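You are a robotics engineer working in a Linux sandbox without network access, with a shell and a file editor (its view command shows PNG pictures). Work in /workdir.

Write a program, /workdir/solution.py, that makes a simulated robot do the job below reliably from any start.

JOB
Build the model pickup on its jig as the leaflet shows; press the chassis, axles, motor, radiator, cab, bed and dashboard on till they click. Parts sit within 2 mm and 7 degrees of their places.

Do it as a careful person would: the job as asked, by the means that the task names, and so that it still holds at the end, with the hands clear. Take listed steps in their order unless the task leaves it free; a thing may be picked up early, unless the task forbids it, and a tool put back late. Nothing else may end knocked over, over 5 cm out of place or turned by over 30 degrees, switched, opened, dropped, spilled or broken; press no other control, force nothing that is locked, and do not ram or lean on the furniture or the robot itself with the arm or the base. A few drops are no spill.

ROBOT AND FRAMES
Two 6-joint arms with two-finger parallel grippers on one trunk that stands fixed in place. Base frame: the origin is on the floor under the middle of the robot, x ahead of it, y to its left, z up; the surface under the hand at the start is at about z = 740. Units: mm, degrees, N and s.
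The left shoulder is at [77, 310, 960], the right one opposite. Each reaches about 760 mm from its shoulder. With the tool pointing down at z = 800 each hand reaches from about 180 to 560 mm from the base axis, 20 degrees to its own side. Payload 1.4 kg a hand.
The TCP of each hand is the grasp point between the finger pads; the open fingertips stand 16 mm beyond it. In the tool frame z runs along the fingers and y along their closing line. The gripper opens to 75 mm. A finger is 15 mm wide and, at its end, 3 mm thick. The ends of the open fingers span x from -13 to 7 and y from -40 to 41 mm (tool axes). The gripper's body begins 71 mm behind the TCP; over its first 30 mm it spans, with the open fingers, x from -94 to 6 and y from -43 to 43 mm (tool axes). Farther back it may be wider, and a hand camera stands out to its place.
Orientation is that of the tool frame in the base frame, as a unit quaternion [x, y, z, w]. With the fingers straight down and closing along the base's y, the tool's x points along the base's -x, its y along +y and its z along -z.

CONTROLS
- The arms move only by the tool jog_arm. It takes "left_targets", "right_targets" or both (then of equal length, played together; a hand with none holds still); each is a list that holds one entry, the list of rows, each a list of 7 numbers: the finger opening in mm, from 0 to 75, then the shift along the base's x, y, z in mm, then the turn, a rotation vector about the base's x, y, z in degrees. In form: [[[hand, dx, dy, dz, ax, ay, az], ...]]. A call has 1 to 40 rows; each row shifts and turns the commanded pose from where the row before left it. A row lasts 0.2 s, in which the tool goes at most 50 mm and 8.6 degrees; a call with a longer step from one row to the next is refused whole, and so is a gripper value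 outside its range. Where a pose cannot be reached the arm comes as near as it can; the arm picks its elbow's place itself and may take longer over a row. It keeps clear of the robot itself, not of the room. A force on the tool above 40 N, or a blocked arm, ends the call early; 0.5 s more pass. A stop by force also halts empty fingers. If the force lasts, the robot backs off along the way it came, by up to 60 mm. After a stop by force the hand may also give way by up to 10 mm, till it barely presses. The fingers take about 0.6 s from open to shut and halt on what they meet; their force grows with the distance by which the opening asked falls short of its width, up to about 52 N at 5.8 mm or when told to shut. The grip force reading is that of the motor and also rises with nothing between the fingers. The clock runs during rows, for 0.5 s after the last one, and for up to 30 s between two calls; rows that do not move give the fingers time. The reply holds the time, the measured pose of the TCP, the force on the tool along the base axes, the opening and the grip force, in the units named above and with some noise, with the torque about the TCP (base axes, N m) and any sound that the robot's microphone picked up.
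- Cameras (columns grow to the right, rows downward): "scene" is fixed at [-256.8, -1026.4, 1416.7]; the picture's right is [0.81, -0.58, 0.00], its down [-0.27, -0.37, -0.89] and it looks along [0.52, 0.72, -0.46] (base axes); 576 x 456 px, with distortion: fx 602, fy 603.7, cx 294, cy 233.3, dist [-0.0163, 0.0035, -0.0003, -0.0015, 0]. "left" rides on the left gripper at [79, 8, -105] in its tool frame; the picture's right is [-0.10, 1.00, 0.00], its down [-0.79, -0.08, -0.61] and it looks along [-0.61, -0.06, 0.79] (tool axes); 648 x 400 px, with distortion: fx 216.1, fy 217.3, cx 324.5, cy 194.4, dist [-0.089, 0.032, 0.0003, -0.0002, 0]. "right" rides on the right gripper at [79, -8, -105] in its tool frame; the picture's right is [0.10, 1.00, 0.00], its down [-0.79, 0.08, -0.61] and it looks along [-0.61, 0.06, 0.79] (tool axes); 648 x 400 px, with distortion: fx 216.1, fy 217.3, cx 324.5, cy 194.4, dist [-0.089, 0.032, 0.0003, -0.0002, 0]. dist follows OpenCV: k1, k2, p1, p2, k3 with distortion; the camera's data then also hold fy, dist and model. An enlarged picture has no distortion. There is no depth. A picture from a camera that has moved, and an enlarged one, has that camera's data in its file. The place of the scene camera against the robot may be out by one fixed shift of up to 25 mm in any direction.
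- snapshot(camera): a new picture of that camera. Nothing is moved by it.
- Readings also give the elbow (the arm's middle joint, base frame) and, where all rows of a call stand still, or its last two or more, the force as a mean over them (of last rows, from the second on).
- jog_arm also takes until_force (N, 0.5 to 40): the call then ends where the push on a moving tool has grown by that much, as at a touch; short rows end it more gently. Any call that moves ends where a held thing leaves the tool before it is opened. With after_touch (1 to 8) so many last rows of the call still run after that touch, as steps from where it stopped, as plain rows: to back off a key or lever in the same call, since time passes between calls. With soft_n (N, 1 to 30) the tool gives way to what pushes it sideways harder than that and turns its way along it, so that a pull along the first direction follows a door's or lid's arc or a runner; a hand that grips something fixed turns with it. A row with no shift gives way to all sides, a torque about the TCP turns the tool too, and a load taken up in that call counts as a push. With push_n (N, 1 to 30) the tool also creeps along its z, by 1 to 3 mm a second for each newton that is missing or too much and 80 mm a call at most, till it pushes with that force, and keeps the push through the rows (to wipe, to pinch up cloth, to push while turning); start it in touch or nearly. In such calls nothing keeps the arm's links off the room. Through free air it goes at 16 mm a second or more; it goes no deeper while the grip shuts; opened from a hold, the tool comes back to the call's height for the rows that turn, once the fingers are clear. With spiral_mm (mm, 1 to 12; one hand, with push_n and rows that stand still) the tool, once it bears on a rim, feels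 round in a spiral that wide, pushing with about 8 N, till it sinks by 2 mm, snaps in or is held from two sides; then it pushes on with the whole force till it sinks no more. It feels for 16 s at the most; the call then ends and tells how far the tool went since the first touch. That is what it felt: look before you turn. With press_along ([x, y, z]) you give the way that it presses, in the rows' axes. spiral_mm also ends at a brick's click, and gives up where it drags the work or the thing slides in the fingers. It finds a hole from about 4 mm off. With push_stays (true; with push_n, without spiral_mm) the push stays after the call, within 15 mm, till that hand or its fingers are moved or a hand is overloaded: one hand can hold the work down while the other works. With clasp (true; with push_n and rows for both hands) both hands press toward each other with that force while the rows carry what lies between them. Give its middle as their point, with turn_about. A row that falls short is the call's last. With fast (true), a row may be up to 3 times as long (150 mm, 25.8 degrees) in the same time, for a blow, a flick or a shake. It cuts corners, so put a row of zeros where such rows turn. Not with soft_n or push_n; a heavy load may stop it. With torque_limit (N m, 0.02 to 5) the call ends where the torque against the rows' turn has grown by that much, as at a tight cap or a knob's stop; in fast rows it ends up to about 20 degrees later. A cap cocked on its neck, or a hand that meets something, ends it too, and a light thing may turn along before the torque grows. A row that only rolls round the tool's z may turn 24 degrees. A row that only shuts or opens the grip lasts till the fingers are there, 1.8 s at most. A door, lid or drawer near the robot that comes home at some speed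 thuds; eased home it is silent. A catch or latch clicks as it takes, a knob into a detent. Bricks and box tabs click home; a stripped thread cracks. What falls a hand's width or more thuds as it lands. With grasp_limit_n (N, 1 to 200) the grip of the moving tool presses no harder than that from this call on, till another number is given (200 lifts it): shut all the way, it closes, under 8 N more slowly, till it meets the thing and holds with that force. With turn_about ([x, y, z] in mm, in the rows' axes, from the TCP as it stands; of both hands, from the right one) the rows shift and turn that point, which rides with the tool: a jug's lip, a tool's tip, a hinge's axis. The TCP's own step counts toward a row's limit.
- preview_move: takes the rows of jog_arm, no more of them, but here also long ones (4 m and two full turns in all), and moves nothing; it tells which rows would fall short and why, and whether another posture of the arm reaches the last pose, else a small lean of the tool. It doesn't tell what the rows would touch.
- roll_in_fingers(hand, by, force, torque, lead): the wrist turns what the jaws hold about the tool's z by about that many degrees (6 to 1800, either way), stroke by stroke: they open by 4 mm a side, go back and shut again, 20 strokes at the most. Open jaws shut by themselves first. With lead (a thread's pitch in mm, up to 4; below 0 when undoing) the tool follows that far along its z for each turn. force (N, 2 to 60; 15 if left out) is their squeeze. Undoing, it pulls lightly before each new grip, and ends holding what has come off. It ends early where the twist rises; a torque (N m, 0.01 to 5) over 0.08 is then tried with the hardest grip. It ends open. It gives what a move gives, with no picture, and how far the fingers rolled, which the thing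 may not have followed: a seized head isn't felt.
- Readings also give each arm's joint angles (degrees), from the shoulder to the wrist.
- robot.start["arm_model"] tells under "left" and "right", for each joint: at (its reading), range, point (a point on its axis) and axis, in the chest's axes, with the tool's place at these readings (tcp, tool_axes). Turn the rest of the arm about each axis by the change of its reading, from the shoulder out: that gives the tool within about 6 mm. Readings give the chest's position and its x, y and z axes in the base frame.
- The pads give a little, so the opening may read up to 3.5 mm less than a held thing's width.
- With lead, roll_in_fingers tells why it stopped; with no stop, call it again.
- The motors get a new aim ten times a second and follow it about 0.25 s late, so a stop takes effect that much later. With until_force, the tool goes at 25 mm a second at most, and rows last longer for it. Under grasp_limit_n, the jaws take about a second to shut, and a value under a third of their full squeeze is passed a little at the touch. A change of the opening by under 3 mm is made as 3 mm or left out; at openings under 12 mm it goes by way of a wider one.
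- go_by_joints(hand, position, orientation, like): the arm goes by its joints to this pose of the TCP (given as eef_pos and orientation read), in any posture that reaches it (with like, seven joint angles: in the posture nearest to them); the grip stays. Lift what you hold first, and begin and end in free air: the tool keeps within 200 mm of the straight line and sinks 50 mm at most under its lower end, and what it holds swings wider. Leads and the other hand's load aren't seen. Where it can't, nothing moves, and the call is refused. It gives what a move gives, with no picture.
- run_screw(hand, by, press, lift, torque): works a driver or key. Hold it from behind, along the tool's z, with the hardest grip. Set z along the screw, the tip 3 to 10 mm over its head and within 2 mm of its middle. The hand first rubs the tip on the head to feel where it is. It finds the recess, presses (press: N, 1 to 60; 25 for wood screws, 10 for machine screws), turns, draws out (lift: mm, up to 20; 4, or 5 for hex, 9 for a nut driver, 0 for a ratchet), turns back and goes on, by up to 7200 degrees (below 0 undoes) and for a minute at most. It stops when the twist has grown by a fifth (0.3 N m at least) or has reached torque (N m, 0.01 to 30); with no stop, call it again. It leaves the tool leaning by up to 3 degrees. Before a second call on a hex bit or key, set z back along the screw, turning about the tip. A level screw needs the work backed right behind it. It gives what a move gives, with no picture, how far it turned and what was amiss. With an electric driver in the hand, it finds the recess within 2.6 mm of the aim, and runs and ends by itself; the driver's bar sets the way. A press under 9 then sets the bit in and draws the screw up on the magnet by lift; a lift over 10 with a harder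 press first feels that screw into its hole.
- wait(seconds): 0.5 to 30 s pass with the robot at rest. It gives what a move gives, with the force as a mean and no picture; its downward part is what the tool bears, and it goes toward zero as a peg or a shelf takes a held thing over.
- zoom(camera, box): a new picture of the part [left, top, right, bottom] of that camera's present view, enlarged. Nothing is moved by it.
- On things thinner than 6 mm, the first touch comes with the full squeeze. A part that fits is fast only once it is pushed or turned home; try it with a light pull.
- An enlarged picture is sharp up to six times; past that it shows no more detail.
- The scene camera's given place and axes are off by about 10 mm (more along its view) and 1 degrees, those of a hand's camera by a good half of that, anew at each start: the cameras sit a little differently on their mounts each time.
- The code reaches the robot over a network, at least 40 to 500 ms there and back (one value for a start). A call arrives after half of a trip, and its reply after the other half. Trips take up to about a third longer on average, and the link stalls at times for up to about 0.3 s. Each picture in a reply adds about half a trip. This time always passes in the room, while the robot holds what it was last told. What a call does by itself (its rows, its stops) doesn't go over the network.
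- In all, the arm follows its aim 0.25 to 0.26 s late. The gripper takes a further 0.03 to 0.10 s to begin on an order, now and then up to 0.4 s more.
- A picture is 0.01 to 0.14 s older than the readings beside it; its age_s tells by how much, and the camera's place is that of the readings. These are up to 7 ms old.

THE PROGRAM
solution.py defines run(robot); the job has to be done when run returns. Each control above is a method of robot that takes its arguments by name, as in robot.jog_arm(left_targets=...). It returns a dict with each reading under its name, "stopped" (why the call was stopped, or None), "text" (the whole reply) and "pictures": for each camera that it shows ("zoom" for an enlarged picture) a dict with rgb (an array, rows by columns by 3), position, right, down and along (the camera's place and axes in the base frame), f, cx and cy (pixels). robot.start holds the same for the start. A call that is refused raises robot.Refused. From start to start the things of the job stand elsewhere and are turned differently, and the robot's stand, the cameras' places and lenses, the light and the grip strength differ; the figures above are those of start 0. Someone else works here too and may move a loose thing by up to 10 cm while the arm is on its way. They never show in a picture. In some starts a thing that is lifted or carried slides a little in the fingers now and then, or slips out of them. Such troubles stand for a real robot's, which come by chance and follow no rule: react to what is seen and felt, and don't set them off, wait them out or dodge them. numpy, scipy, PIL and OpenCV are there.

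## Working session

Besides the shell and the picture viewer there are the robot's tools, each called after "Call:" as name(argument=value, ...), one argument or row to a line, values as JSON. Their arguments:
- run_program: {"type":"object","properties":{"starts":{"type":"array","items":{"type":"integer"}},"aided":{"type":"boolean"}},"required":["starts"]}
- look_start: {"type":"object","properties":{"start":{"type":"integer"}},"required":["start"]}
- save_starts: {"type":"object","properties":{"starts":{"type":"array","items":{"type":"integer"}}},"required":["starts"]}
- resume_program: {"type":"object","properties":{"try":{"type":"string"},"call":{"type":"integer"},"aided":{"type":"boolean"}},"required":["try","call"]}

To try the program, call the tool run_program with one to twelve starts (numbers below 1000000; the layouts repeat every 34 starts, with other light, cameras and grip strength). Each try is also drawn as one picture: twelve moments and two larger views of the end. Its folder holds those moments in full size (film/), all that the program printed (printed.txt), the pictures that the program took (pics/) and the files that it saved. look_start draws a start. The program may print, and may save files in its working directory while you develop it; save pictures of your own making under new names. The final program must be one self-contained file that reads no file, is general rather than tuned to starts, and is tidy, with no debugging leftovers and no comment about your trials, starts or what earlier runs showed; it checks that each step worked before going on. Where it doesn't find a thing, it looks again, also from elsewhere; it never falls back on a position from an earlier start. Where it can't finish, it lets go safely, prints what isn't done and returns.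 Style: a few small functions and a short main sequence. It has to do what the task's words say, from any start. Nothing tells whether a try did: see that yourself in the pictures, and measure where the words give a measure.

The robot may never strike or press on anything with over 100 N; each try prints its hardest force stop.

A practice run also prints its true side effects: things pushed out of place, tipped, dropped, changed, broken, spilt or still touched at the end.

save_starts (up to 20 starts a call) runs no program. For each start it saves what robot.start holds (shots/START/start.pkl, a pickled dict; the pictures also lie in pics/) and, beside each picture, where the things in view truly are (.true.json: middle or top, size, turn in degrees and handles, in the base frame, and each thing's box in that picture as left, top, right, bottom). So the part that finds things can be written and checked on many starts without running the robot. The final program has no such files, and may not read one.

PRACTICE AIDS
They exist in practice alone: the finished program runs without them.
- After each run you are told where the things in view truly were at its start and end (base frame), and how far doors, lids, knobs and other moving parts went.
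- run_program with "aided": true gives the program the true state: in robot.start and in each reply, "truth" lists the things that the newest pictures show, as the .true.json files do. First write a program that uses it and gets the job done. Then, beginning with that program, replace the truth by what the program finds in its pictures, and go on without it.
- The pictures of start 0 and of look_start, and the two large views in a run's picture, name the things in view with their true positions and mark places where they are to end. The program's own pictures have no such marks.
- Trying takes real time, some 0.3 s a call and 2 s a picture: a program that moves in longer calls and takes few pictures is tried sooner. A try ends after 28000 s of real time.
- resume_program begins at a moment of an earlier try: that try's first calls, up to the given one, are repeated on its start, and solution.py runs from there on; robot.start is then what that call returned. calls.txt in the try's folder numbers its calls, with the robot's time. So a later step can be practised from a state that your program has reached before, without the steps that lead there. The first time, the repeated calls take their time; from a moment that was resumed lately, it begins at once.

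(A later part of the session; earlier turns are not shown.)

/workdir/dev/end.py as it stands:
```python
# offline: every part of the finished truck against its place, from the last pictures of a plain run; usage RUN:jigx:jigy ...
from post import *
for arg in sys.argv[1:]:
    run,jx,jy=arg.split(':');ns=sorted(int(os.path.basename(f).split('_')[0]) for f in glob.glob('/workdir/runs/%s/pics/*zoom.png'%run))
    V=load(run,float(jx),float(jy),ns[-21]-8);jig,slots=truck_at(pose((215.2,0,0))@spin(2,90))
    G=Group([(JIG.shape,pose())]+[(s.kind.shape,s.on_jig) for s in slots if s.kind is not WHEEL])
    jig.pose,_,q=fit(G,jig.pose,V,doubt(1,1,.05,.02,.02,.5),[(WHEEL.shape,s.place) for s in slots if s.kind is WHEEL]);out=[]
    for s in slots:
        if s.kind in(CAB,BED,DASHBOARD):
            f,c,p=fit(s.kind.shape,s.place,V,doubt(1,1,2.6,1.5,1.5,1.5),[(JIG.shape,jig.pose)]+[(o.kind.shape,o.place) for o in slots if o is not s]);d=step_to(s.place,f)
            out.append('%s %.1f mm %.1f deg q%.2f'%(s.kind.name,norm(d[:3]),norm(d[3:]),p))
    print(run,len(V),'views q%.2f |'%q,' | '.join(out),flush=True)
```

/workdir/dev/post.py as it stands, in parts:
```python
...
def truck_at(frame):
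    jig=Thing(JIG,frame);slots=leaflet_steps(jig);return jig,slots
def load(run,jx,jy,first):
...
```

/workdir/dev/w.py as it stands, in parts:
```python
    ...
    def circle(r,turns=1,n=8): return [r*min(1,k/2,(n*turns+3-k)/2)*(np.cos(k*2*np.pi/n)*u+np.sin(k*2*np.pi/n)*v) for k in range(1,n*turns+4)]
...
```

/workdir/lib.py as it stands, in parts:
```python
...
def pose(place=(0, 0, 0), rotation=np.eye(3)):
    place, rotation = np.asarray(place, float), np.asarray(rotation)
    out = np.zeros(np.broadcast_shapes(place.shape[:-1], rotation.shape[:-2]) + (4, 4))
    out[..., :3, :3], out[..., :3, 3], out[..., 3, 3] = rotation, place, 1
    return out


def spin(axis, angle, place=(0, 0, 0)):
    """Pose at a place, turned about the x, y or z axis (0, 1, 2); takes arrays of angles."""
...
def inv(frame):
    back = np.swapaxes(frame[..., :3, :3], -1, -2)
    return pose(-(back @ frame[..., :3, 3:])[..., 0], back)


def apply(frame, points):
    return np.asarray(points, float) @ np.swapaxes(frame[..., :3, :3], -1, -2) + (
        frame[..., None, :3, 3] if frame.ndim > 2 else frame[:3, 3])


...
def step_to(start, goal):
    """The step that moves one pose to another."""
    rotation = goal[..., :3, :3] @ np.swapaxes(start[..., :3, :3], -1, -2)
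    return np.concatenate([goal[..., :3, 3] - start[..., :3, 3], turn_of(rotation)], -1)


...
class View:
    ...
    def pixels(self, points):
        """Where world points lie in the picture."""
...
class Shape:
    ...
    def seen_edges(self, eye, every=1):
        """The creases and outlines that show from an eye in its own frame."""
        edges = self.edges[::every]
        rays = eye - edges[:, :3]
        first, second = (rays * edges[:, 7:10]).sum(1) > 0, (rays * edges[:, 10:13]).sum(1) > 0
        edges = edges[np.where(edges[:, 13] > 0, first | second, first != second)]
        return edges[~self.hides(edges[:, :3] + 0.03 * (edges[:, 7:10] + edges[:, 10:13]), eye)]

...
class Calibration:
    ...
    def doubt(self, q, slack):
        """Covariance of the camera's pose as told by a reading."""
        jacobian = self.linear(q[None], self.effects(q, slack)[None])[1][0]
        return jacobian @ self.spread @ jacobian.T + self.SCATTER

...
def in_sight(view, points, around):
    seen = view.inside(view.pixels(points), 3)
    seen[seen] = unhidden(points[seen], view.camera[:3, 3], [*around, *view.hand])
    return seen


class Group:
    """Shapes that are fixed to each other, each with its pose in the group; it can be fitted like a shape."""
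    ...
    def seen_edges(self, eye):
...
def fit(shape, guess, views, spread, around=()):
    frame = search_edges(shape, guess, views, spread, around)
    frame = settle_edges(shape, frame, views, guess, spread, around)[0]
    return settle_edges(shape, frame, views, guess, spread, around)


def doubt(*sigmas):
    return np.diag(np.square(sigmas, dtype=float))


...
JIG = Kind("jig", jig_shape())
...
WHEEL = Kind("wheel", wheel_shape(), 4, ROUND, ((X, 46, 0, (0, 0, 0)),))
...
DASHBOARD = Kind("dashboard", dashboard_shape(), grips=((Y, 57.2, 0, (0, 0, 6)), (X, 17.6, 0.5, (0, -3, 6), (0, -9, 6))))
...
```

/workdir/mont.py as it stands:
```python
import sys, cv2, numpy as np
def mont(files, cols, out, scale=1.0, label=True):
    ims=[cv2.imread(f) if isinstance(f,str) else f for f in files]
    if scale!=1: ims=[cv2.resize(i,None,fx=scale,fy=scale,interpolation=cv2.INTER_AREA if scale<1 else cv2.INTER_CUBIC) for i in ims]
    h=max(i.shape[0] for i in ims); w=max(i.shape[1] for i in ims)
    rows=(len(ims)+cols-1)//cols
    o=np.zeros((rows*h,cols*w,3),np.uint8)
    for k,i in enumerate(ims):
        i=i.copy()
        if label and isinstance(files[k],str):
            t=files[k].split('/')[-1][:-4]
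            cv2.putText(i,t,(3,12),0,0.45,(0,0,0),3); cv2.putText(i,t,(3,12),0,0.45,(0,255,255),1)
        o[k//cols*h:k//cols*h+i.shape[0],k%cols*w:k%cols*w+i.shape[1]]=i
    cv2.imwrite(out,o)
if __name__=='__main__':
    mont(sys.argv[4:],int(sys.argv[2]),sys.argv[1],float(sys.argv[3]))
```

View /workdir/runs/064_start104/film.png

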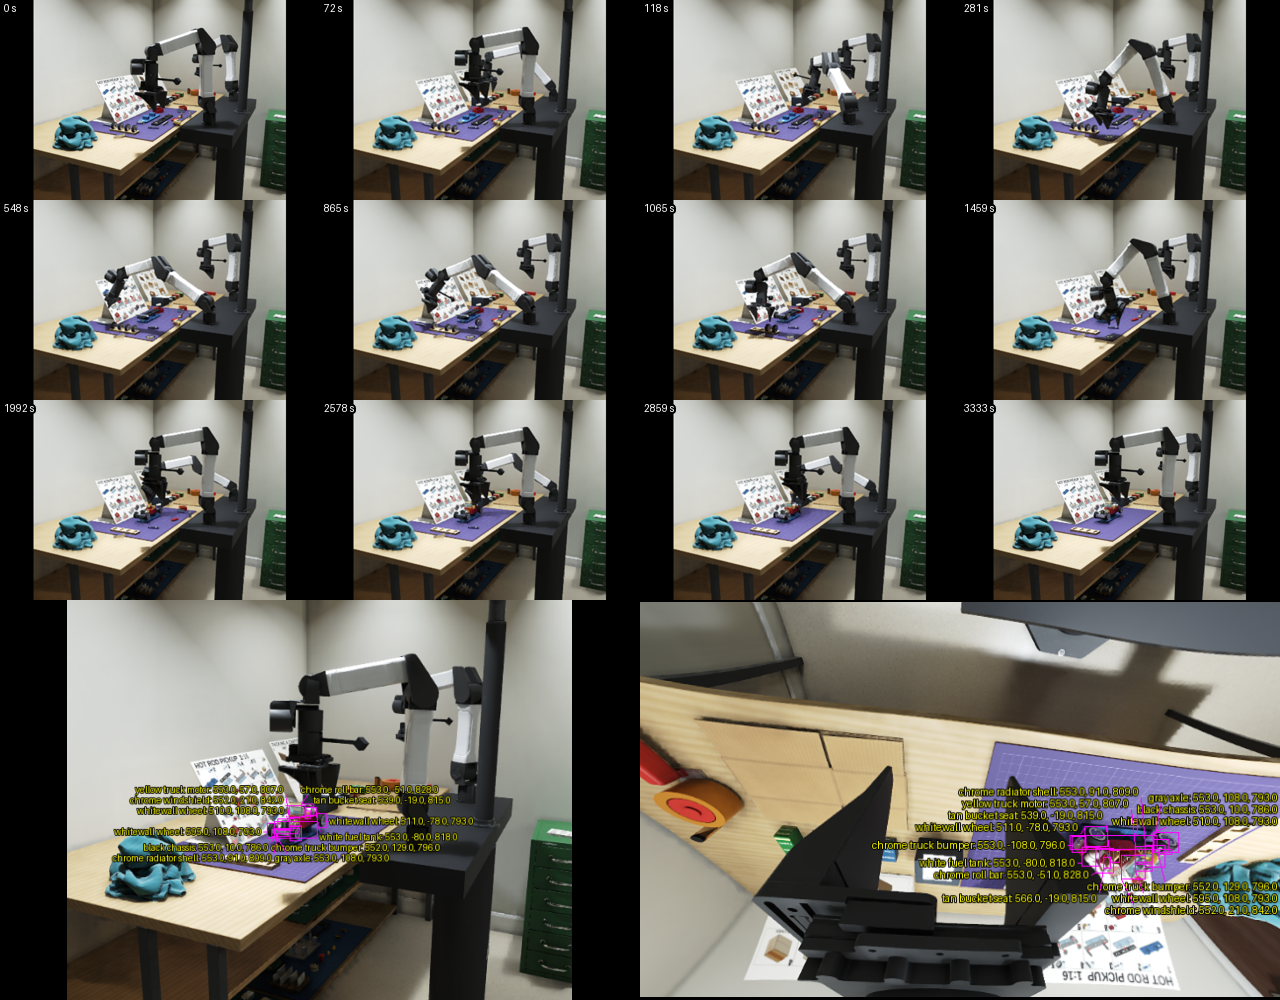

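```bash
cd /workdir/dev; export OMP_NUM_THREADS=1 OPENBLAS_NUM_THREADS=1; cat > /tmp/d.py <<'EOF'
import sys;sys.path.insert(0,'/workdir/dev')
from post import *
run='064_start103';ns=sorted(int(os.path.basename(f).split('_')[0]) for f in glob.glob('/workdir/runs/%s/pics/*zoom.png'%run))
V=load(run,503,-40,ns[-21]-8);jig,slots=truck_at(pose((215.2,0,0))@spin(2,90))
G=Group([(JIG.shape,pose())]+[(s.kind.shape,s.on_jig) for s in slots if s.kind is not WHEEL])
jig.pose,_,q=fit(G,jig.pose,V,doubt(1,1,.05,.02,.02,.5),[(WHEEL.shape,s.place) for s in slots if s.kind is WHEEL])
s=[s for s in slots if s.kind is DASHBOARD][0];ar=[(JIG.shape,jig.pose)]+[(o.kind.shape,o.place) for o in slots if o is not s]
f,c,p=fit(s.kind.shape,s.place,V,doubt(1,1,2.6,1.5,1.5,1.5),ar);print(step_to(s.place,f),p)
f2,c,p=fit(s.kind.shape,s.place,V,doubt(.5,.5,.7,1,1,1),ar);print(step_to(s.place,f2),p)
T=[]
for v in V:
    e=s.kind.shape.seen_edges(apply(inv(s.place),v.camera[:3,3]));P=apply(s.place,e[:,:3]);ok=in_sight(v,P,ar)
    im=np.ascontiguousarray((255*(v.rgb[...,::-1]/255)**.7).astype(np.uint8))
    for a in v.pixels(P[ok]): cv2.circle(im,tuple(a.round().astype(int).tolist()),1,(0,255,0),-1)
    T.append((ok.sum(),im[::-1,::-1]))
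T=[t[1] for t in sorted(T,key=lambda t:-t[0])[:4]];cv2.imwrite('/workdir/m.png',np.vstack([np.hstack(T[:2]),np.hstack(T[2:])]))
EOF
python /tmp/d.py
```

```text
[-2.07 -0.35  1.59 -1.74  1.09  0.2 ] 0.5852279830723653
[-1.15 -0.2   0.78 -1.24  0.88 -0.04] 0.58836809646019
```

View /workdir/m.png

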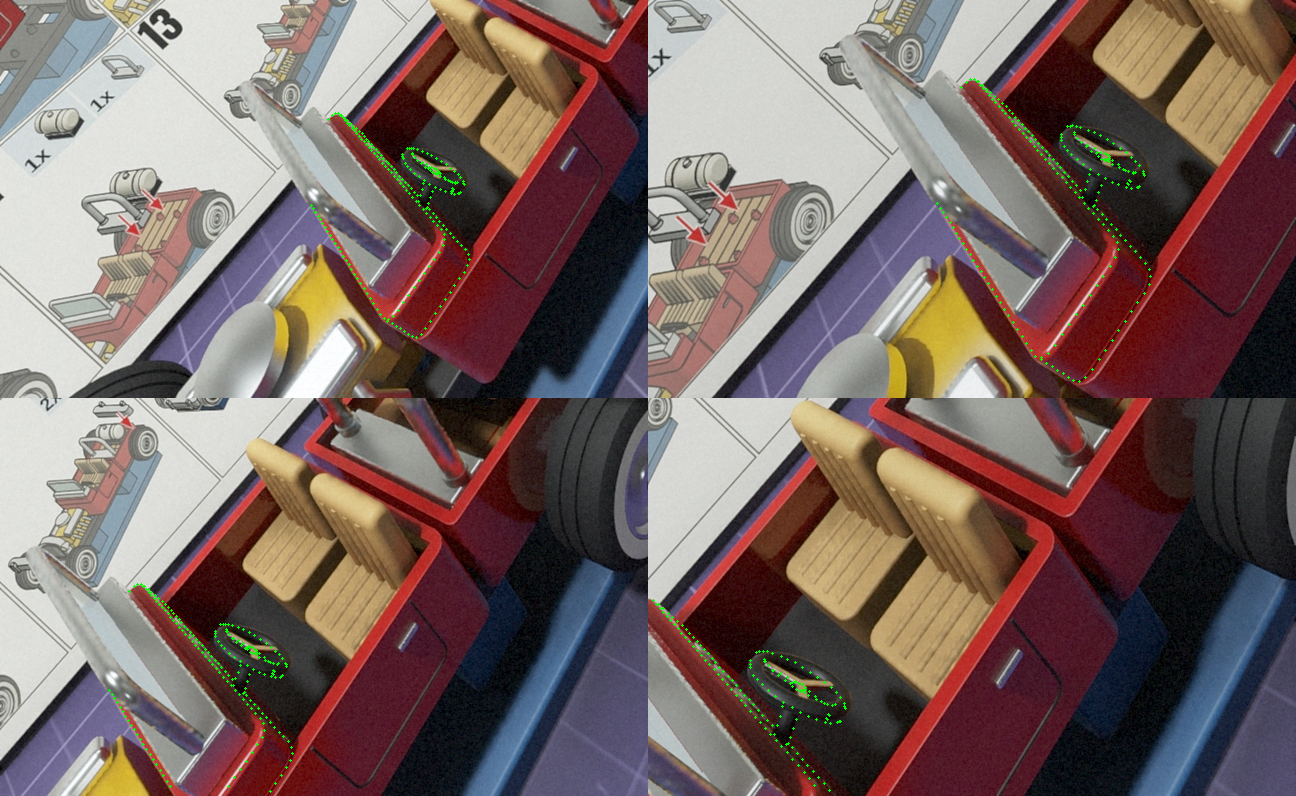

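Call:
run_program(
  starts=[111,119,125,126,127,130],
)

```text
start 111: the program ran to its end; ended at 1995 s after 1471 calls; force stops 0; side effects: none; picture: runs/065_start111/film.png
truly, at the start (base frame, mm): chrome truck bumper middle [278.0, 264.0, 754.0], turned 147.0 degrees; whitewall wheel middle [334.0, 211.0, 773.0], turned -90.0 degrees; whitewall wheel middle [380.0, 211.0, 773.0], turned -90.0 degrees; chrome truck bumper middle [254.0, 139.0, 754.0], turned 19.0 degrees; whitewall wheel middle [426.0, 211.0, 773.0], turned -90.0 degrees; whitewall wheel middle [472.0, 211.0, 773.0], turned -90.0 degrees; tan bucket seat middle [204.0, -311.0, 763.0], turned 92.0 degrees; tan bucket seat middle [265.0, -286.0, 763.0], turned 80.0 degrees; chrome windshield middle [334.0, -359.0, 761.0], turned 178.0 degrees; chrome roll bar middle [270.0, -440.0, 769.0], turned -113.0 degrees; white fuel tank middle [341.0, -468.0, 754.0], turned 21.0 degrees; black chassis middle [275.0, -79.0, 754.0], turned 77.0 degrees; gray axle middle [443.0, 85.0, 751.0], turned -90.0 degrees; gray axle middle [491.0, -53.0, 751.0], turned 174.0 degrees; yellow truck motor middle [333.0, 105.0, 765.0], turned -90.0 degrees; chrome radiator shell middle [200.0, 120.0, 753.0], turned 164.0 degrees
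truly, at the end (base frame, mm): chrome truck bumper middle [403.0, -209.0, 796.0], turned 90.0 degrees; whitewall wheel middle [361.0, -178.0, 793.0], turned -90.0 degrees; whitewall wheel middle [361.0, 8.0, 793.0], turned -90.0 degrees; chrome truck bumper middle [403.0, 29.0, 796.0], turned -90.0 degrees; whitewall wheel middle [445.0, 8.0, 793.0], turned -90.0 degrees; whitewall wheel middle [446.0, -178.0, 793.0], turned -90.0 degrees; tan bucket seat middle [417.0, -119.0, 815.0], turned -90.0 degrees; tan bucket seat middle [389.0, -119.0, 815.0], turned -90.0 degrees; chrome windshield middle [403.0, -79.0, 842.0], turned -90.0 degrees; chrome roll bar middle [404.0, -151.0, 828.0], turned -90.0 degrees; white fuel tank middle [403.0, -180.0, 818.0], turned 90.0 degrees; black chassis middle [403.0, -90.0, 786.0], turned -90.0 degrees; gray axle middle [403.0, 8.0, 793.0], turned -90.0 degrees; yellow truck motor middle [403.0, -43.0, 807.0], turned -90.0 degrees; chrome radiator shell middle [403.0, -9.0, 809.0], turned -90.0 degrees; red truck cab middle [403.0, -103.0, 805.0], turned -90.0 degrees
axle: it is no longer where it was
radiator: the arm has no free way
radiator: the arm has no free way
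The pickup is built.

start 119: the program ran to its end; ended at 2558 s after 1852 calls; force stops 0; side effects: none; picture: runs/065_start119/film.png
truly, at the start (base frame, mm): chrome truck bumper middle [313.0, 318.0, 754.0], turned 99.0 degrees; whitewall wheel middle [334.0, 261.0, 773.0], turned -90.0 degrees; whitewall wheel middle [380.0, 261.0, 773.0], turned -90.0 degrees; chrome truck bumper middle [334.0, 142.0, 754.0], turned 4.0 degrees; whitewall wheel middle [426.0, 261.0, 773.0], turned -90.0 degrees; whitewall wheel middle [472.0, 261.0, 773.0], turned -90.0 degrees; tan bucket seat middle [343.0, -200.0, 763.0], turned 54.0 degrees; tan bucket seat middle [330.0, -290.0, 763.0], turned 133.0 degrees; chrome windshield middle [487.0, -306.0, 761.0], turned -73.0 degrees; chrome roll bar middle [420.0, -311.0, 769.0], turned 62.0 degrees; white fuel tank middle [202.0, -316.0, 760.0], turned -163.0 degrees; black chassis middle [273.0, -40.0, 754.0], turned -90.0 degrees; gray axle middle [486.0, -12.0, 751.0], turned 164.0 degrees; gray axle middle [443.0, 187.0, 751.0], turned -90.0 degrees; yellow truck motor middle [445.0, 128.0, 765.0], turned -122.0 degrees; chrome radiator shell middle [375.0, 106.0, 753.0], turned -147.0 degrees
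truly, at the end (base frame, mm): chrome truck bumper middle [403.0, -158.0, 796.0], turned 90.0 degrees; whitewall wheel middle [361.0, -128.0, 793.0], turned -90.0 degrees; whitewall wheel middle [361.0, 58.0, 793.0], turned -91.0 degrees; chrome truck bumper middle [403.0, 79.0, 796.0], turned -90.0 degrees; whitewall wheel middle [445.0, 58.0, 793.0], turned -90.0 degrees; whitewall wheel middle [446.0, -128.0, 793.0], turned -90.0 degrees; tan bucket seat middle [389.0, -69.0, 815.0], turned -90.0 degrees; tan bucket seat middle [417.0, -69.0, 815.0], turned -90.0 degrees; chrome windshield middle [403.0, -29.0, 842.0], turned 90.0 degrees; chrome roll bar middle [402.0, -101.0, 828.0], turned 90.0 degrees; white fuel tank middle [403.0, -130.0, 818.0], turned 90.0 degrees; black chassis middle [403.0, -40.0, 786.0], turned -90.0 degrees; gray axle middle [403.0, 58.0, 793.0], turned 90.0 degrees; gray axle middle [403.0, -128.0, 793.0], turned -90.0 degrees; yellow truck motor middle [403.0, 7.0, 807.0], turned -90.0 degrees; chrome radiator shell middle [403.0, 41.0, 809.0], turned -89.0 degrees
bumper: it is not in its place
The pickup is built.

start 125: the program ran to its end; ended at 2897 s after 2077 calls; force stops 0; side effects: none; picture: runs/065_start125/film.png
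truly, at the start (base frame, mm): chrome truck bumper middle [344.0, 224.0, 753.0], turned 60.0 degrees; whitewall wheel middle [484.0, 161.0, 773.0], turned -90.0 degrees; whitewall wheel middle [530.0, 161.0, 773.0], turned -90.0 degrees; chrome truck bumper middle [345.0, 113.0, 754.0], turned 176.0 degrees; whitewall wheel middle [576.0, 161.0, 773.0], turned -90.0 degrees; whitewall wheel middle [622.0, 161.0, 773.0], turned -90.0 degrees; tan bucket seat middle [355.0, -400.0, 763.0], turned -18.0 degrees; tan bucket seat middle [545.0, -374.0, 763.0], turned -90.0 degrees; chrome windshield middle [345.0, -223.0, 761.0], turned 65.0 degrees; chrome roll bar middle [353.0, -442.0, 769.0], turned 82.0 degrees; white fuel tank middle [345.0, -507.0, 758.0], turned 127.0 degrees; black chassis middle [374.0, -69.0, 754.0], turned -104.0 degrees; gray axle middle [476.0, -39.0, 751.0], turned 180.0 degrees; gray axle middle [593.0, 87.0, 751.0], turned -90.0 degrees; yellow truck motor middle [541.0, 32.0, 765.0], turned -2.0 degrees; chrome radiator shell middle [629.0, -116.0, 753.0], turned 77.0 degrees
truly, at the end (base frame, mm): chrome truck bumper middle [553.0, -258.0, 796.0], turned 89.0 degrees; whitewall wheel middle [511.0, -227.0, 793.0], turned -91.0 degrees; whitewall wheel middle [512.0, -41.0, 793.0], turned -90.0 degrees; chrome truck bumper middle [555.0, -21.0, 796.0], turned -91.0 degrees; whitewall wheel middle [597.0, -42.0, 793.0], turned -90.0 degrees; whitewall wheel middle [595.0, -228.0, 793.0], turned -91.0 degrees; tan bucket seat middle [567.0, -169.0, 815.0], turned -91.0 degrees; tan bucket seat middle [540.0, -169.0, 815.0], turned -91.0 degrees; chrome windshield middle [554.0, -129.0, 842.0], turned -91.0 degrees; chrome roll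 bar middle [553.0, -201.0, 828.0], turned 90.0 degrees; white fuel tank middle [553.0, -230.0, 818.0], turned -90.0 degrees; black chassis middle [554.0, -140.0, 786.0], turned -91.0 degrees; gray axle middle [555.0, -42.0, 793.0], turned 90.0 degrees; gray axle middle [553.0, -228.0, 793.0], turned 89.0 degrees; yellow truck motor middle [555.0, -93.0, 807.0], turned -91.0 degrees; chrome radiator shell middle [555.0, -59.0, 809.0], turned -91.0 degrees
radiator: it has not stayed as it was set down
wheel: it is not in its place
wheel: it does not come free
The pickup is built.

start 126: the program ran to its end; ended at 2627 s after 2003 calls; force stops 0; side effects: none; picture: runs/065_start126/film.png
truly, at the start (base frame, mm): chrome truck bumper middle [497.0, 387.0, 752.0], turned 172.0 degrees; whitewall wheel middle [334.0, 311.0, 773.0], turned -90.0 degrees; whitewall wheel middle [380.0, 311.0, 773.0], turned -90.0 degrees; chrome truck bumper middle [179.0, 104.0, 751.0], turned -8.0 degrees; whitewall wheel middle [426.0, 311.0, 773.0], turned -90.0 degrees; whitewall wheel middle [472.0, 311.0, 773.0], turned -90.0 degrees; tan bucket seat middle [220.0, 1.0, 763.0], turned 89.0 degrees; tan bucket seat middle [540.0, -250.0, 763.0], turned 38.0 degrees; chrome windshield middle [215.0, -242.0, 761.0], turned -160.0 degrees; chrome roll bar middle [399.0, -371.0, 763.0], turned -88.0 degrees; white fuel tank middle [325.0, -372.0, 750.0], turned 91.0 degrees; black chassis middle [297.0, -3.0, 754.0], turned 81.0 degrees; gray axle middle [415.0, 201.0, 751.0], turned 90.0 degrees; gray axle middle [443.0, 237.0, 751.0], turned -90.0 degrees; yellow truck motor middle [268.0, 167.0, 765.0], turned -143.0 degrees; chrome radiator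 shell middle [218.0, 240.0, 753.0], turned 75.0 degrees
truly, at the end (base frame, mm): chrome truck bumper middle [403.0, -109.0, 796.0], turned 90.0 degrees; whitewall wheel middle [361.0, -79.0, 793.0], turned -90.0 degrees; whitewall wheel middle [360.0, 108.0, 793.0], turned -90.0 degrees; chrome truck bumper middle [403.0, 128.0, 796.0], turned -90.0 degrees; whitewall wheel middle [445.0, 108.0, 793.0], turned -90.0 degrees; whitewall wheel middle [446.0, -78.0, 793.0], turned -90.0 degrees; tan bucket seat middle [416.0, -19.0, 815.0], turned -90.0 degrees; tan bucket seat middle [389.0, -19.0, 815.0], turned -90.0 degrees; chrome windshield middle [403.0, 21.0, 842.0], turned -90.0 degrees; chrome roll bar middle [403.0, -51.0, 828.0], turned -90.0 degrees; white fuel tank middle [403.0, -80.0, 818.0], turned -90.0 degrees; black chassis middle [403.0, 10.0, 786.0], turned -90.0 degrees; gray axle middle [403.0, 108.0, 793.0], turned 90.0 degrees; gray axle middle [403.0, -78.0, 793.0], turned -90.0 degrees; yellow truck motor middle [403.0, 57.0, 807.0], turned -90.0 degrees; chrome radiator shell middle [403.0, 91.0, 809.0], turned -90.0 degrees
The pickup is built.

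start 127: the program ran to its end; ended at 3110 s after 2579 calls; force stops 0; side effects: none; picture: runs/065_start127/film.png
truly, at the start (base frame, mm): chrome truck bumper middle [327.0, 245.0, 751.0], turned -17.0 degrees; whitewall wheel middle [484.0, 261.0, 773.0], turned -90.0 degrees; whitewall wheel middle [530.0, 261.0, 773.0], turned -90.0 degrees; chrome truck bumper middle [396.0, 230.0, 754.0], turned -90.0 degrees; whitewall wheel middle [576.0, 261.0, 773.0], turned -90.0 degrees; whitewall wheel middle [622.0, 261.0, 773.0], turned -90.0 degrees; tan bucket seat middle [613.0, -170.0, 763.0], turned 62.0 degrees; tan bucket seat middle [436.0, -290.0, 763.0], turned 136.0 degrees; chrome windshield middle [358.0, -133.0, 761.0], turned 141.0 degrees; chrome roll bar middle [382.0, -344.0, 769.0], turned -124.0 degrees; white fuel tank middle [523.0, -399.0, 760.0], turned -113.0 degrees; black chassis middle [423.0, -40.0, 754.0], turned -90.0 degrees; gray axle middle [623.0, -61.0, 751.0], turned -19.0 degrees; gray axle middle [623.0, 192.0, 751.0], turned -88.0 degrees; yellow truck motor middle [572.0, 130.0, 765.0], turned 171.0 degrees; chrome radiator shell middle [358.0, 167.0, 753.0], turned -56.0 degrees
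truly, at the end (base frame, mm): chrome truck bumper middle [553.0, -158.0, 796.0], turned 89.0 degrees; whitewall wheel middle [511.0, -128.0, 793.0], turned -90.0 degrees; whitewall wheel middle [511.0, 58.0, 793.0], turned -90.0 degrees; chrome truck bumper middle [553.0, 79.0, 796.0], turned -91.0 degrees; whitewall wheel middle [595.0, 58.0, 793.0], turned -90.0 degrees; whitewall wheel middle [596.0, -128.0, 793.0], turned -90.0 degrees; tan bucket seat middle [567.0, -69.0, 815.0], turned -90.0 degrees; tan bucket seat middle [540.0, -68.0, 815.0], turned -92.0 degrees; chrome windshield middle [553.0, -29.0, 842.0], turned 90.0 degrees; chrome roll bar middle [553.0, -101.0, 828.0], turned 90.0 degrees; white fuel tank middle [553.0, -130.0, 818.0], turned -90.0 degrees; black chassis middle [553.0, -40.0, 786.0], turned -90.0 degrees; gray axle middle [553.0, 58.0, 793.0], turned -90.0 degrees; yellow truck motor middle [553.0, 7.0, 807.0], turned -90.0 degrees; chrome radiator shell middle [553.0, 41.0, 809.0], turned -90.0 degrees; red truck cab middle [553.0, -53.0, 805.0], turned -90.0 degrees
The pickup is built.

start 130: the program ran to its end; ended at 3547 s after 2127 calls; force stops 0; side effects: none; picture: runs/065_start130/film.png
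truly, at the start (base frame, mm): chrome truck bumper middle [670.0, 279.0, 752.0], turned -73.0 degrees; whitewall wheel middle [434.0, 211.0, 773.0], turned -90.0 degrees; whitewall wheel middle [480.0, 211.0, 773.0], turned -90.0 degrees; chrome truck bumper middle [322.0, 162.0, 754.0], turned -74.0 degrees; whitewall wheel middle [526.0, 211.0, 773.0], turned -90.0 degrees; whitewall wheel middle [572.0, 211.0, 773.0], turned -90.0 degrees; tan bucket seat middle [595.0, -129.0, 763.0], turned -7.0 degrees; tan bucket seat middle [302.0, -308.0, 763.0], turned 29.0 degrees; chrome windshield middle [423.0, -282.0, 761.0], turned -167.0 degrees; chrome roll bar middle [289.0, -376.0, 769.0], turned -167.0 degrees; white fuel tank middle [297.0, -445.0, 760.0], turned 177.0 degrees; black chassis middle [357.0, -54.0, 754.0], turned -105.0 degrees; gray axle middle [562.0, 60.0, 751.0], turned 124.0 degrees; gray axle middle [543.0, 137.0, 751.0], turned -90.0 degrees; yellow truck motor middle [433.0, 105.0, 765.0], turned -90.0 degrees; chrome radiator shell middle [348.0, 105.0, 766.0], turned -90.0 degrees
truly, at the end (base frame, mm): chrome truck bumper middle [503.0, -208.0, 796.0], turned 89.0 degrees; whitewall wheel middle [461.0, -178.0, 793.0], turned -90.0 degrees; whitewall wheel middle [461.0, 8.0, 793.0], turned -90.0 degrees; chrome truck bumper middle [503.0, 29.0, 796.0], turned -90.0 degrees; whitewall wheel middle [546.0, 8.0, 793.0], turned -90.0 degrees; whitewall wheel middle [545.0, -178.0, 793.0], turned 90.0 degrees; tan bucket seat middle [490.0, -118.0, 815.0], turned -90.0 degrees; tan bucket seat middle [517.0, -119.0, 815.0], turned -90.0 degrees; chrome windshield middle [504.0, -79.0, 842.0], turned -90.0 degrees; chrome roll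 bar middle [503.0, -151.0, 828.0], turned 90.0 degrees; white fuel tank middle [503.0, -180.0, 818.0], turned 90.0 degrees; black chassis middle [503.0, -90.0, 786.0], turned -90.0 degrees; gray axle middle [503.0, -178.0, 793.0], turned -90.0 degrees; gray axle middle [503.0, 8.0, 793.0], turned -90.0 degrees; yellow truck motor middle [503.0, -43.0, 807.0], turned -89.0 degrees; chrome radiator shell middle [503.0, -9.0, 809.0], turned -89.0 degrees
bed: the bed slipped out of the fingers
The pickup is built.
```

```bash
cd /workdir; export OMP_NUM_THREADS=1 OPENBLAS_NUM_THREADS=1; cp solution.py backup/solution_64b4f2c3.py; cd dev; (python end.py 065_start111:403:-90 065_start119:403:-40 065_start125:553:-140 & python end.py 065_start126:403:10 065_start127:553:-40 065_start130:503:-90; wait) 2>&1 | tail -12; cd ..; python mont.py m.png 10 0.2 $(ls runs/065_start125/pics | grep zoom.png | sort -n | tail -100 | sed 's#^#runs/065_start125/pics/#')
```

```text
065_start111 23 views q0.66 | cab 0.4 mm 0.3 deg q0.74 | dashboard 0.6 mm 0.8 deg q0.58 | bed 0.3 mm 0.1 deg q0.73
065_start126 21 views q0.64 | cab 0.3 mm 0.2 deg q0.69 | dashboard 0.4 mm 0.7 deg q0.56 | bed 0.2 mm 0.1 deg q0.73
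065_start127 21 views q0.66 | cab 0.3 mm 0.4 deg q0.74 | dashboard 1.3 mm 1.4 deg q0.57 | bed 0.3 mm 0.4 deg q0.75
065_start119 22 views q0.65 | cab 0.6 mm 0.4 deg q0.74 | dashboard 2.0 mm 2.2 deg q0.59 | bed 0.3 mm 0.2 deg q0.76
065_start130 21 views q0.62 | cab 0.4 mm 0.5 deg q0.70 | dashboard 0.5 mm 2.8 deg q0.36 | bed 0.3 mm 0.1 deg q0.76
065_start125 23 views q0.62 | cab 0.2 mm 0.7 deg q0.67 | dashboard 0.3 mm 1.0 deg q0.61 | bed 0.7 mm 0.4 deg q0.70
```

View /workdir/m.png

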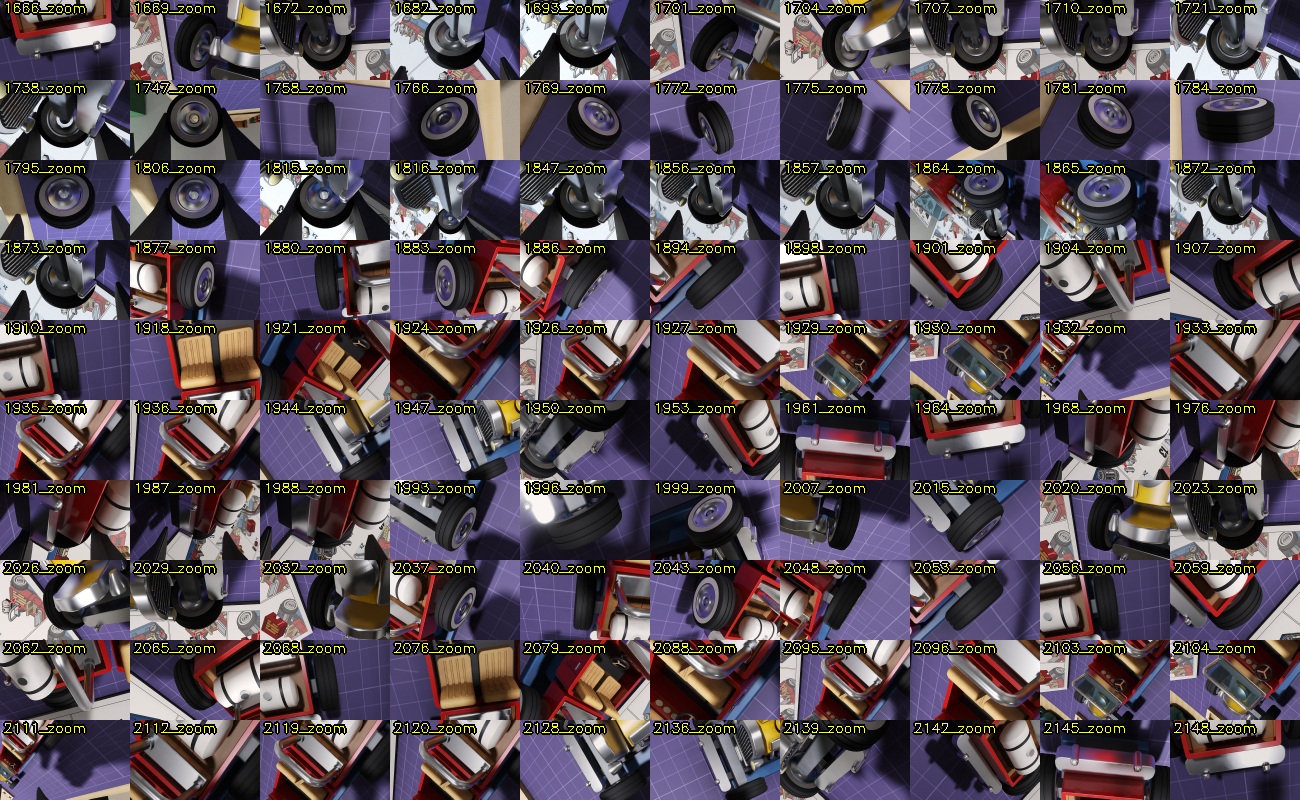

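```bash
cd /workdir; python mont.py m.png 6 0.33 $(ls runs/065_start125/pics | grep zoom.png | sort -n | tail -130 | head -30 | sed 's#^#runs/065_start125/pics/#')
```

```text
(no output)
```

View /workdir/m.png

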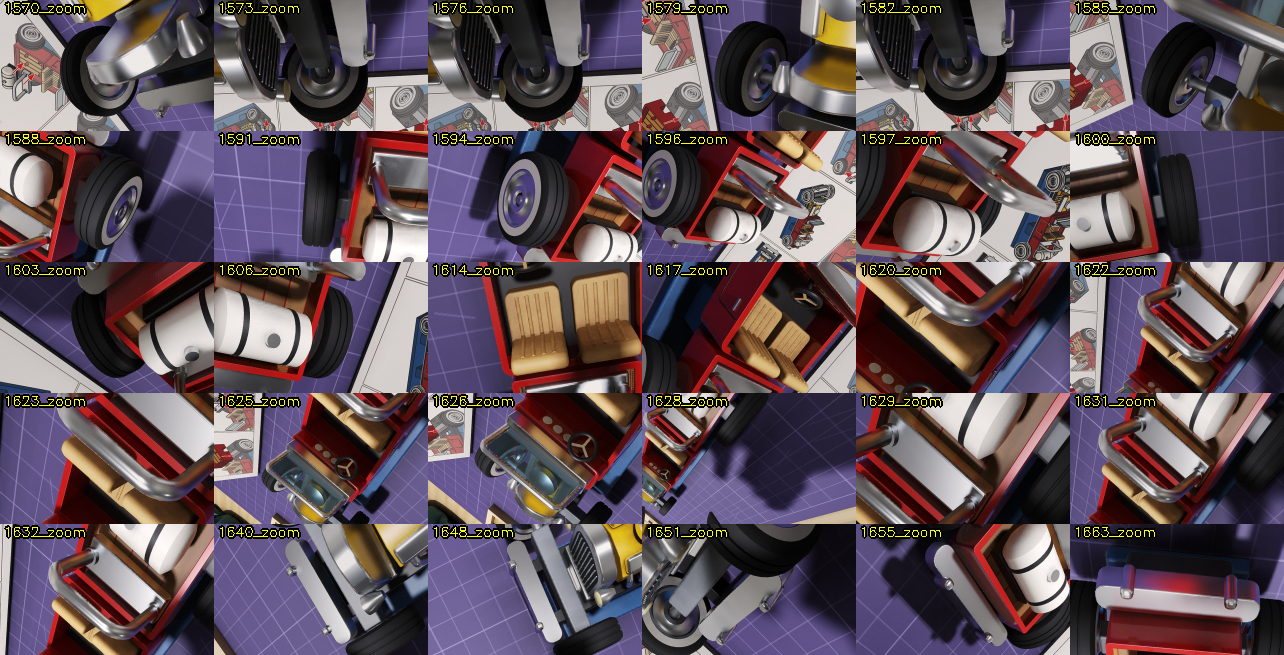

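```bash
cd /workdir; sed -n '1,175p' src/11_planning.py
```

```text
# ---------------------------------------------------------------- planning grips

STAND_OFF, LIFT, REGRIP_COST = 35, 31, 12
SKEWS = pose(rotation=turn(np.vstack([angle * spin(1, range(0, 360, 45))[:, :3, 0] for angle in (17, 30)])))


def pad_area(shape, tool, width, play):
    """The smaller of the two areas in which the pads bear on a shape; with play, those of its faces that can turn to them."""
    x, y, z = apply(inv(tool), shape.skin[:, :3]).T
    under = (z < 16) & (z > -13) & (x < 6) & (x > -7 + 0.86 * (z - 16)) & (abs(shape.skin[:, 3:6] @ tool[:3, 1]) >= 0.8 * (play > 0))
    return min(shape.skin[under & (abs(side * y - width / 2) < 0.8 + play), 6].sum() for side in (1, -1))


@lru_cache(None)
def grips_of(kind):
    """All ways to hold a kind of part: the tool's poses in its frame, the widths and the costs."""
    found = []
    for axis, width, cost, *places in kind.grips:
        frame, hand = pose(rotation=Rotation.align_vectors([axis], [Y])[0].as_matrix()), hand_shape(round(width + 2))
        for place, angle, flip in itertools.product(places, range(0, 360, 10), TWO_WAYS):
            pads = pose(place) @ frame @ spin(1, angle) @ flip
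            for back in pose([(1, 0, -depth) for depth in (17.5, 15, 12.5, 8, 3)]):
                if room_in(hand, pads @ back, kind.shape.cloud, 1) < 0.3:
                    break
                for skew, play in zip(kind.skews, 15 * norm(kind.skews[:, :3, 1] - Y, axis=1)):
                    area = pad_area(kind.shape, pads @ skew @ back, width, play)
                    found += [(pads @ skew @ back, width, cost + play + 100 / area)] if area >= 20 + 3 * play else []
    return tuple(map(np.array, zip(*found)))


def lean_of(tools):
    return np.degrees(np.arccos(-tools[..., 2, 2].clip(-1, 1)))


def lean_cost(tools):
    return (lean_of(tools) / 35) ** 2 + (lean_of(tools) / 42) ** 6


@lru_cache(None)
def releases_of(kind):
    """The steady rests of a kind of part; for each of them and each grip, the tool's pose in which to let it go,
    and the cost. A hand that would lean far lets it go tipped or just above the mat, so that it falls into its rest."""
    rests, steadiness = map(np.array, zip(*[rest for k, rest in enumerate(kind.rests) if k == 0 or rest[1] > 13]))
    grips, steadiness = grips_of(kind)[0], steadiness[:, None].clip(10)
    tools, tilt = rests[:, None] @ grips, np.linspace(0, np.minimum(0.65 * steadiness, 28), 4)
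    tools = pose(rotation=turn(tilt[..., None] * unit(np.cross(Z, tools[..., :3, 2])))) @ tools
    part, hand = (apply(frames, shape.outline)[..., 2].min(-1) for frames, shape in ((tools @ inv(grips), kind.shape), (tools, hand_shape(40))))
    fall = np.maximum(part - hand + 1.5, 0)
    costs = np.where(fall < 7, (60 * fall + 4 * tilt) / steadiness + 20 * tools[..., 2, 1] ** 2, np.inf)
    best = (costs + lean_cost(tools)).argmin(0), *np.indices(costs.shape[1:])
    return rests, moved(tools, (fall - part)[..., None] * Z)[best], costs[best]


def poses_around(tools, way):
    """The tool's poses at a part, drawn back empty, and lifted with it."""
    return tools, tools @ pose(-STAND_OFF * Z), moved(tools, LIFT * way)


def stand_between(points, eye, spot):
    """Whether any of the points block the line of sight to a spot, well before it."""
    along = (points - eye) @ unit(spot - eye)
    return ((((points - eye) ** 2).sum(1) - along ** 2 < 9) & (along > 0) & (along < norm(spot - eye) - 25)).any()


class Stage:
    """For some poses of a part and all its grips: the tool's poses, and what they cost each arm."""

    def __init__(self, bench, kind, points, tools, costs=0, way=Z, care=1):
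        self.arms, self.shape, self.points, self.tools, self.way, self.care = bench.arms, kind.shape, points, tools, way, care
        self.grips, self.widths, _ = grips_of(kind)
        self.wheels = np.vstack([points[:0], *(wheel.cloud for wheel in bench.truck if wheel.kind is WHEEL)])
        self.costs, self.openings = np.full((len(tools), len(self.arms), len(self.grips)), np.inf), {}
        costs = costs + care * lean_cost(tools)
        where, which = np.nonzero((lean_of(tools) < 72) & np.isfinite(costs))
        clear = room_below(hand_shape(20).outline, tools[where, which]) > 1.2
        where, which = where[clear], which[clear]
        for k, arm in enumerate(self.arms):
            margin = np.min([arm.margin(near) for near in poses_around(tools[where, which], way)], 0)
            self.costs[where, k, which] = np.where(margin > 2, costs[where, which] + 5 * np.exp(-margin.clip(0) / 5), np.inf)

    def check(self, where, arm, which):
        """Adds the cost of a lack of room or sight, and finds the opening that leaves most; tells whether that was news.
        Room counts more beside the wheels, since a touch shifts them along their axles."""
        if (where, arm, which) in self.openings:
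            return False
        tool, width, part = self.tools[where, which], self.widths[which], inv(self.grips[which])
        at, back, lifted = poses_around(tool, self.way)
        points = self.points[((self.points - apply(tool, (0, 0, -60))) ** 2).sum(1) < 170 ** 2]

        def room_on(hand, frame):
            """The hand's room between the part and a pose beside it. The distance from the trunk is less sure."""
            frames = np.array([at, (at + frame) / 2, frame])
            return min(*(room_in(hand, frame, points, 6) for frame in frames), room_at_trunk(self.arms[arm], frames, hand).min() / 3)

        room = min(room_on(hand_shape(round(width)), lifted), room_in(self.shape, lifted @ part, points, 6))
        blind = stand_between(points, apply(lifted, self.arms[arm].calibration.mount[:3, 3]), apply(lifted @ part, self.shape.middle))
        opened, points = (-np.inf, 0), np.r_[points, apply(tool @ part, self.shape.cloud)]
        for opening in sorted({min(OPEN, round(width + 2 * slack)) for slack in (7, 4, 2.5, 1.5)}, reverse=True):
            if room > 0.5 and opened[0] < min(room, (opening - width) / 2):
                opened = max(opened, (min(room, room_on(hand_shape(opening), back)), opening))
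        room = min(opened[0], room_below(hand_shape(max(opened[1], round(width))).outline, tool) + 1.5)
        at_wheels = room_in(hand_shape(max(opened[1], round(width))), tool, self.wheels, 8)
        self.costs[where, arm, which] += 8 * np.exp(-room / 1.5) + 16 * np.exp(-at_wheels / 2) + 4 * self.care * blind if room > 0.5 else np.inf
        self.openings[where, arm, which] = opened[1]
        return True

    def check_all(self):
        for entry in np.argwhere(np.isfinite(self.costs)):
            self.check(*entry)


@dataclass
class Move:
    """A part is taken in one pose and left in another; the openings are those of the fingers there."""
    part: Thing
    arm: Arm
    grip: np.ndarray
    width: float
    source: np.ndarray
    target: np.ndarray
    openings: tuple
    way: np.ndarray
    last: bool
    skewed: bool = False


def cheapest_route(grip_costs, start, goal, leave=None, take=None):
    """The cost of the cheapest route, and its stops as (stage, pose, arm, grip)."""
    arrival = goal.costs.min(0) + grip_costs
    values, stations = [arrival], []
    for _ in range(3 if leave else 0):
        stations.append((take.costs + values[-1]).min((1, 2)) + REGRIP_COST)
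        values.append(np.minimum(arrival, (leave.costs + stations[-1][:, None, None]).min(0) + grip_costs))
    totals = start.costs + values.pop()
    where, *how = np.unravel_index(totals.argmin(), totals.shape)
    route = [(start, where, *how)]
    while stations:
        onward, after = leave.costs[:, how[0], how[1]] + stations.pop(), values.pop()
        if onward.min() >= goal.costs[:, how[0], how[1]].min():
            break
        where = onward.argmin()
        route.append((leave, where, *how))
        how = np.unravel_index((take.costs[where] + after).argmin(), after.shape)
        route.append((take, where, *how))
    return totals.min(), route + [(goal, goal.costs[:, how[0], how[1]].argmin(), *how)]


def checked_route(grip_costs, *stages):
    while True:
        cost, route = cheapest_route(grip_costs, *stages)
        if cost == np.inf or not any([stage.check(*entry) for stage, *entry in route]):
            return cost, route


def free_spots(bench, part, count=7):
    """Roomy spots on the mat within easy reach, away from the truck and from where a move has failed."""
    spots = np.array([(x, y, 0.0) for x in range(30, 331, 15) for y in range(-330, 331, 15)])
    room = np.minimum(cKDTree(bench.points(part)[:, :2]).query(spots[:, :2])[0], room_from(bench.model, spots) - 12) - part.kind.shape.radius
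    ahead = apply(inv(bench.arms[0].calibration.base), spots)[:, 0]
    worth = np.minimum(room, 60) - 0.1 * abs(ahead - 370) - 100 * (room < 12)
    for move in bench.failed_moves:
        worth -= 100 * (not move.last) * (norm(spots - move.target[:3, 3], axis=1) < 60)
    found = []
    while len(found) < 3 or len(found) < count and worth.max() > -70:
        found.append(spots[worth.argmax()])
        worth[norm(spots - found[-1], axis=1) < 100] = -np.inf
    return np.array(found)


def on_the_mat(bench, part, points):
    """The stages in which a part is left at free spots of the mat, and taken up there again."""
    kind, places = part.kind, spin(2, np.arange(0, 360, 30), free_spots(bench, part)[:, None]).reshape(-1, 1, 1, 4, 4)
    rests, tools, costs = releases_of(kind)
```

```bash
cd /workdir; python mont.py m.png 6 0.33 $(ls runs/065_start125/pics | grep zoom.png | sort -n | tail -172 | head -42 | sed 's#^#runs/065_start125/pics/#')
```

```text
(no output)
```

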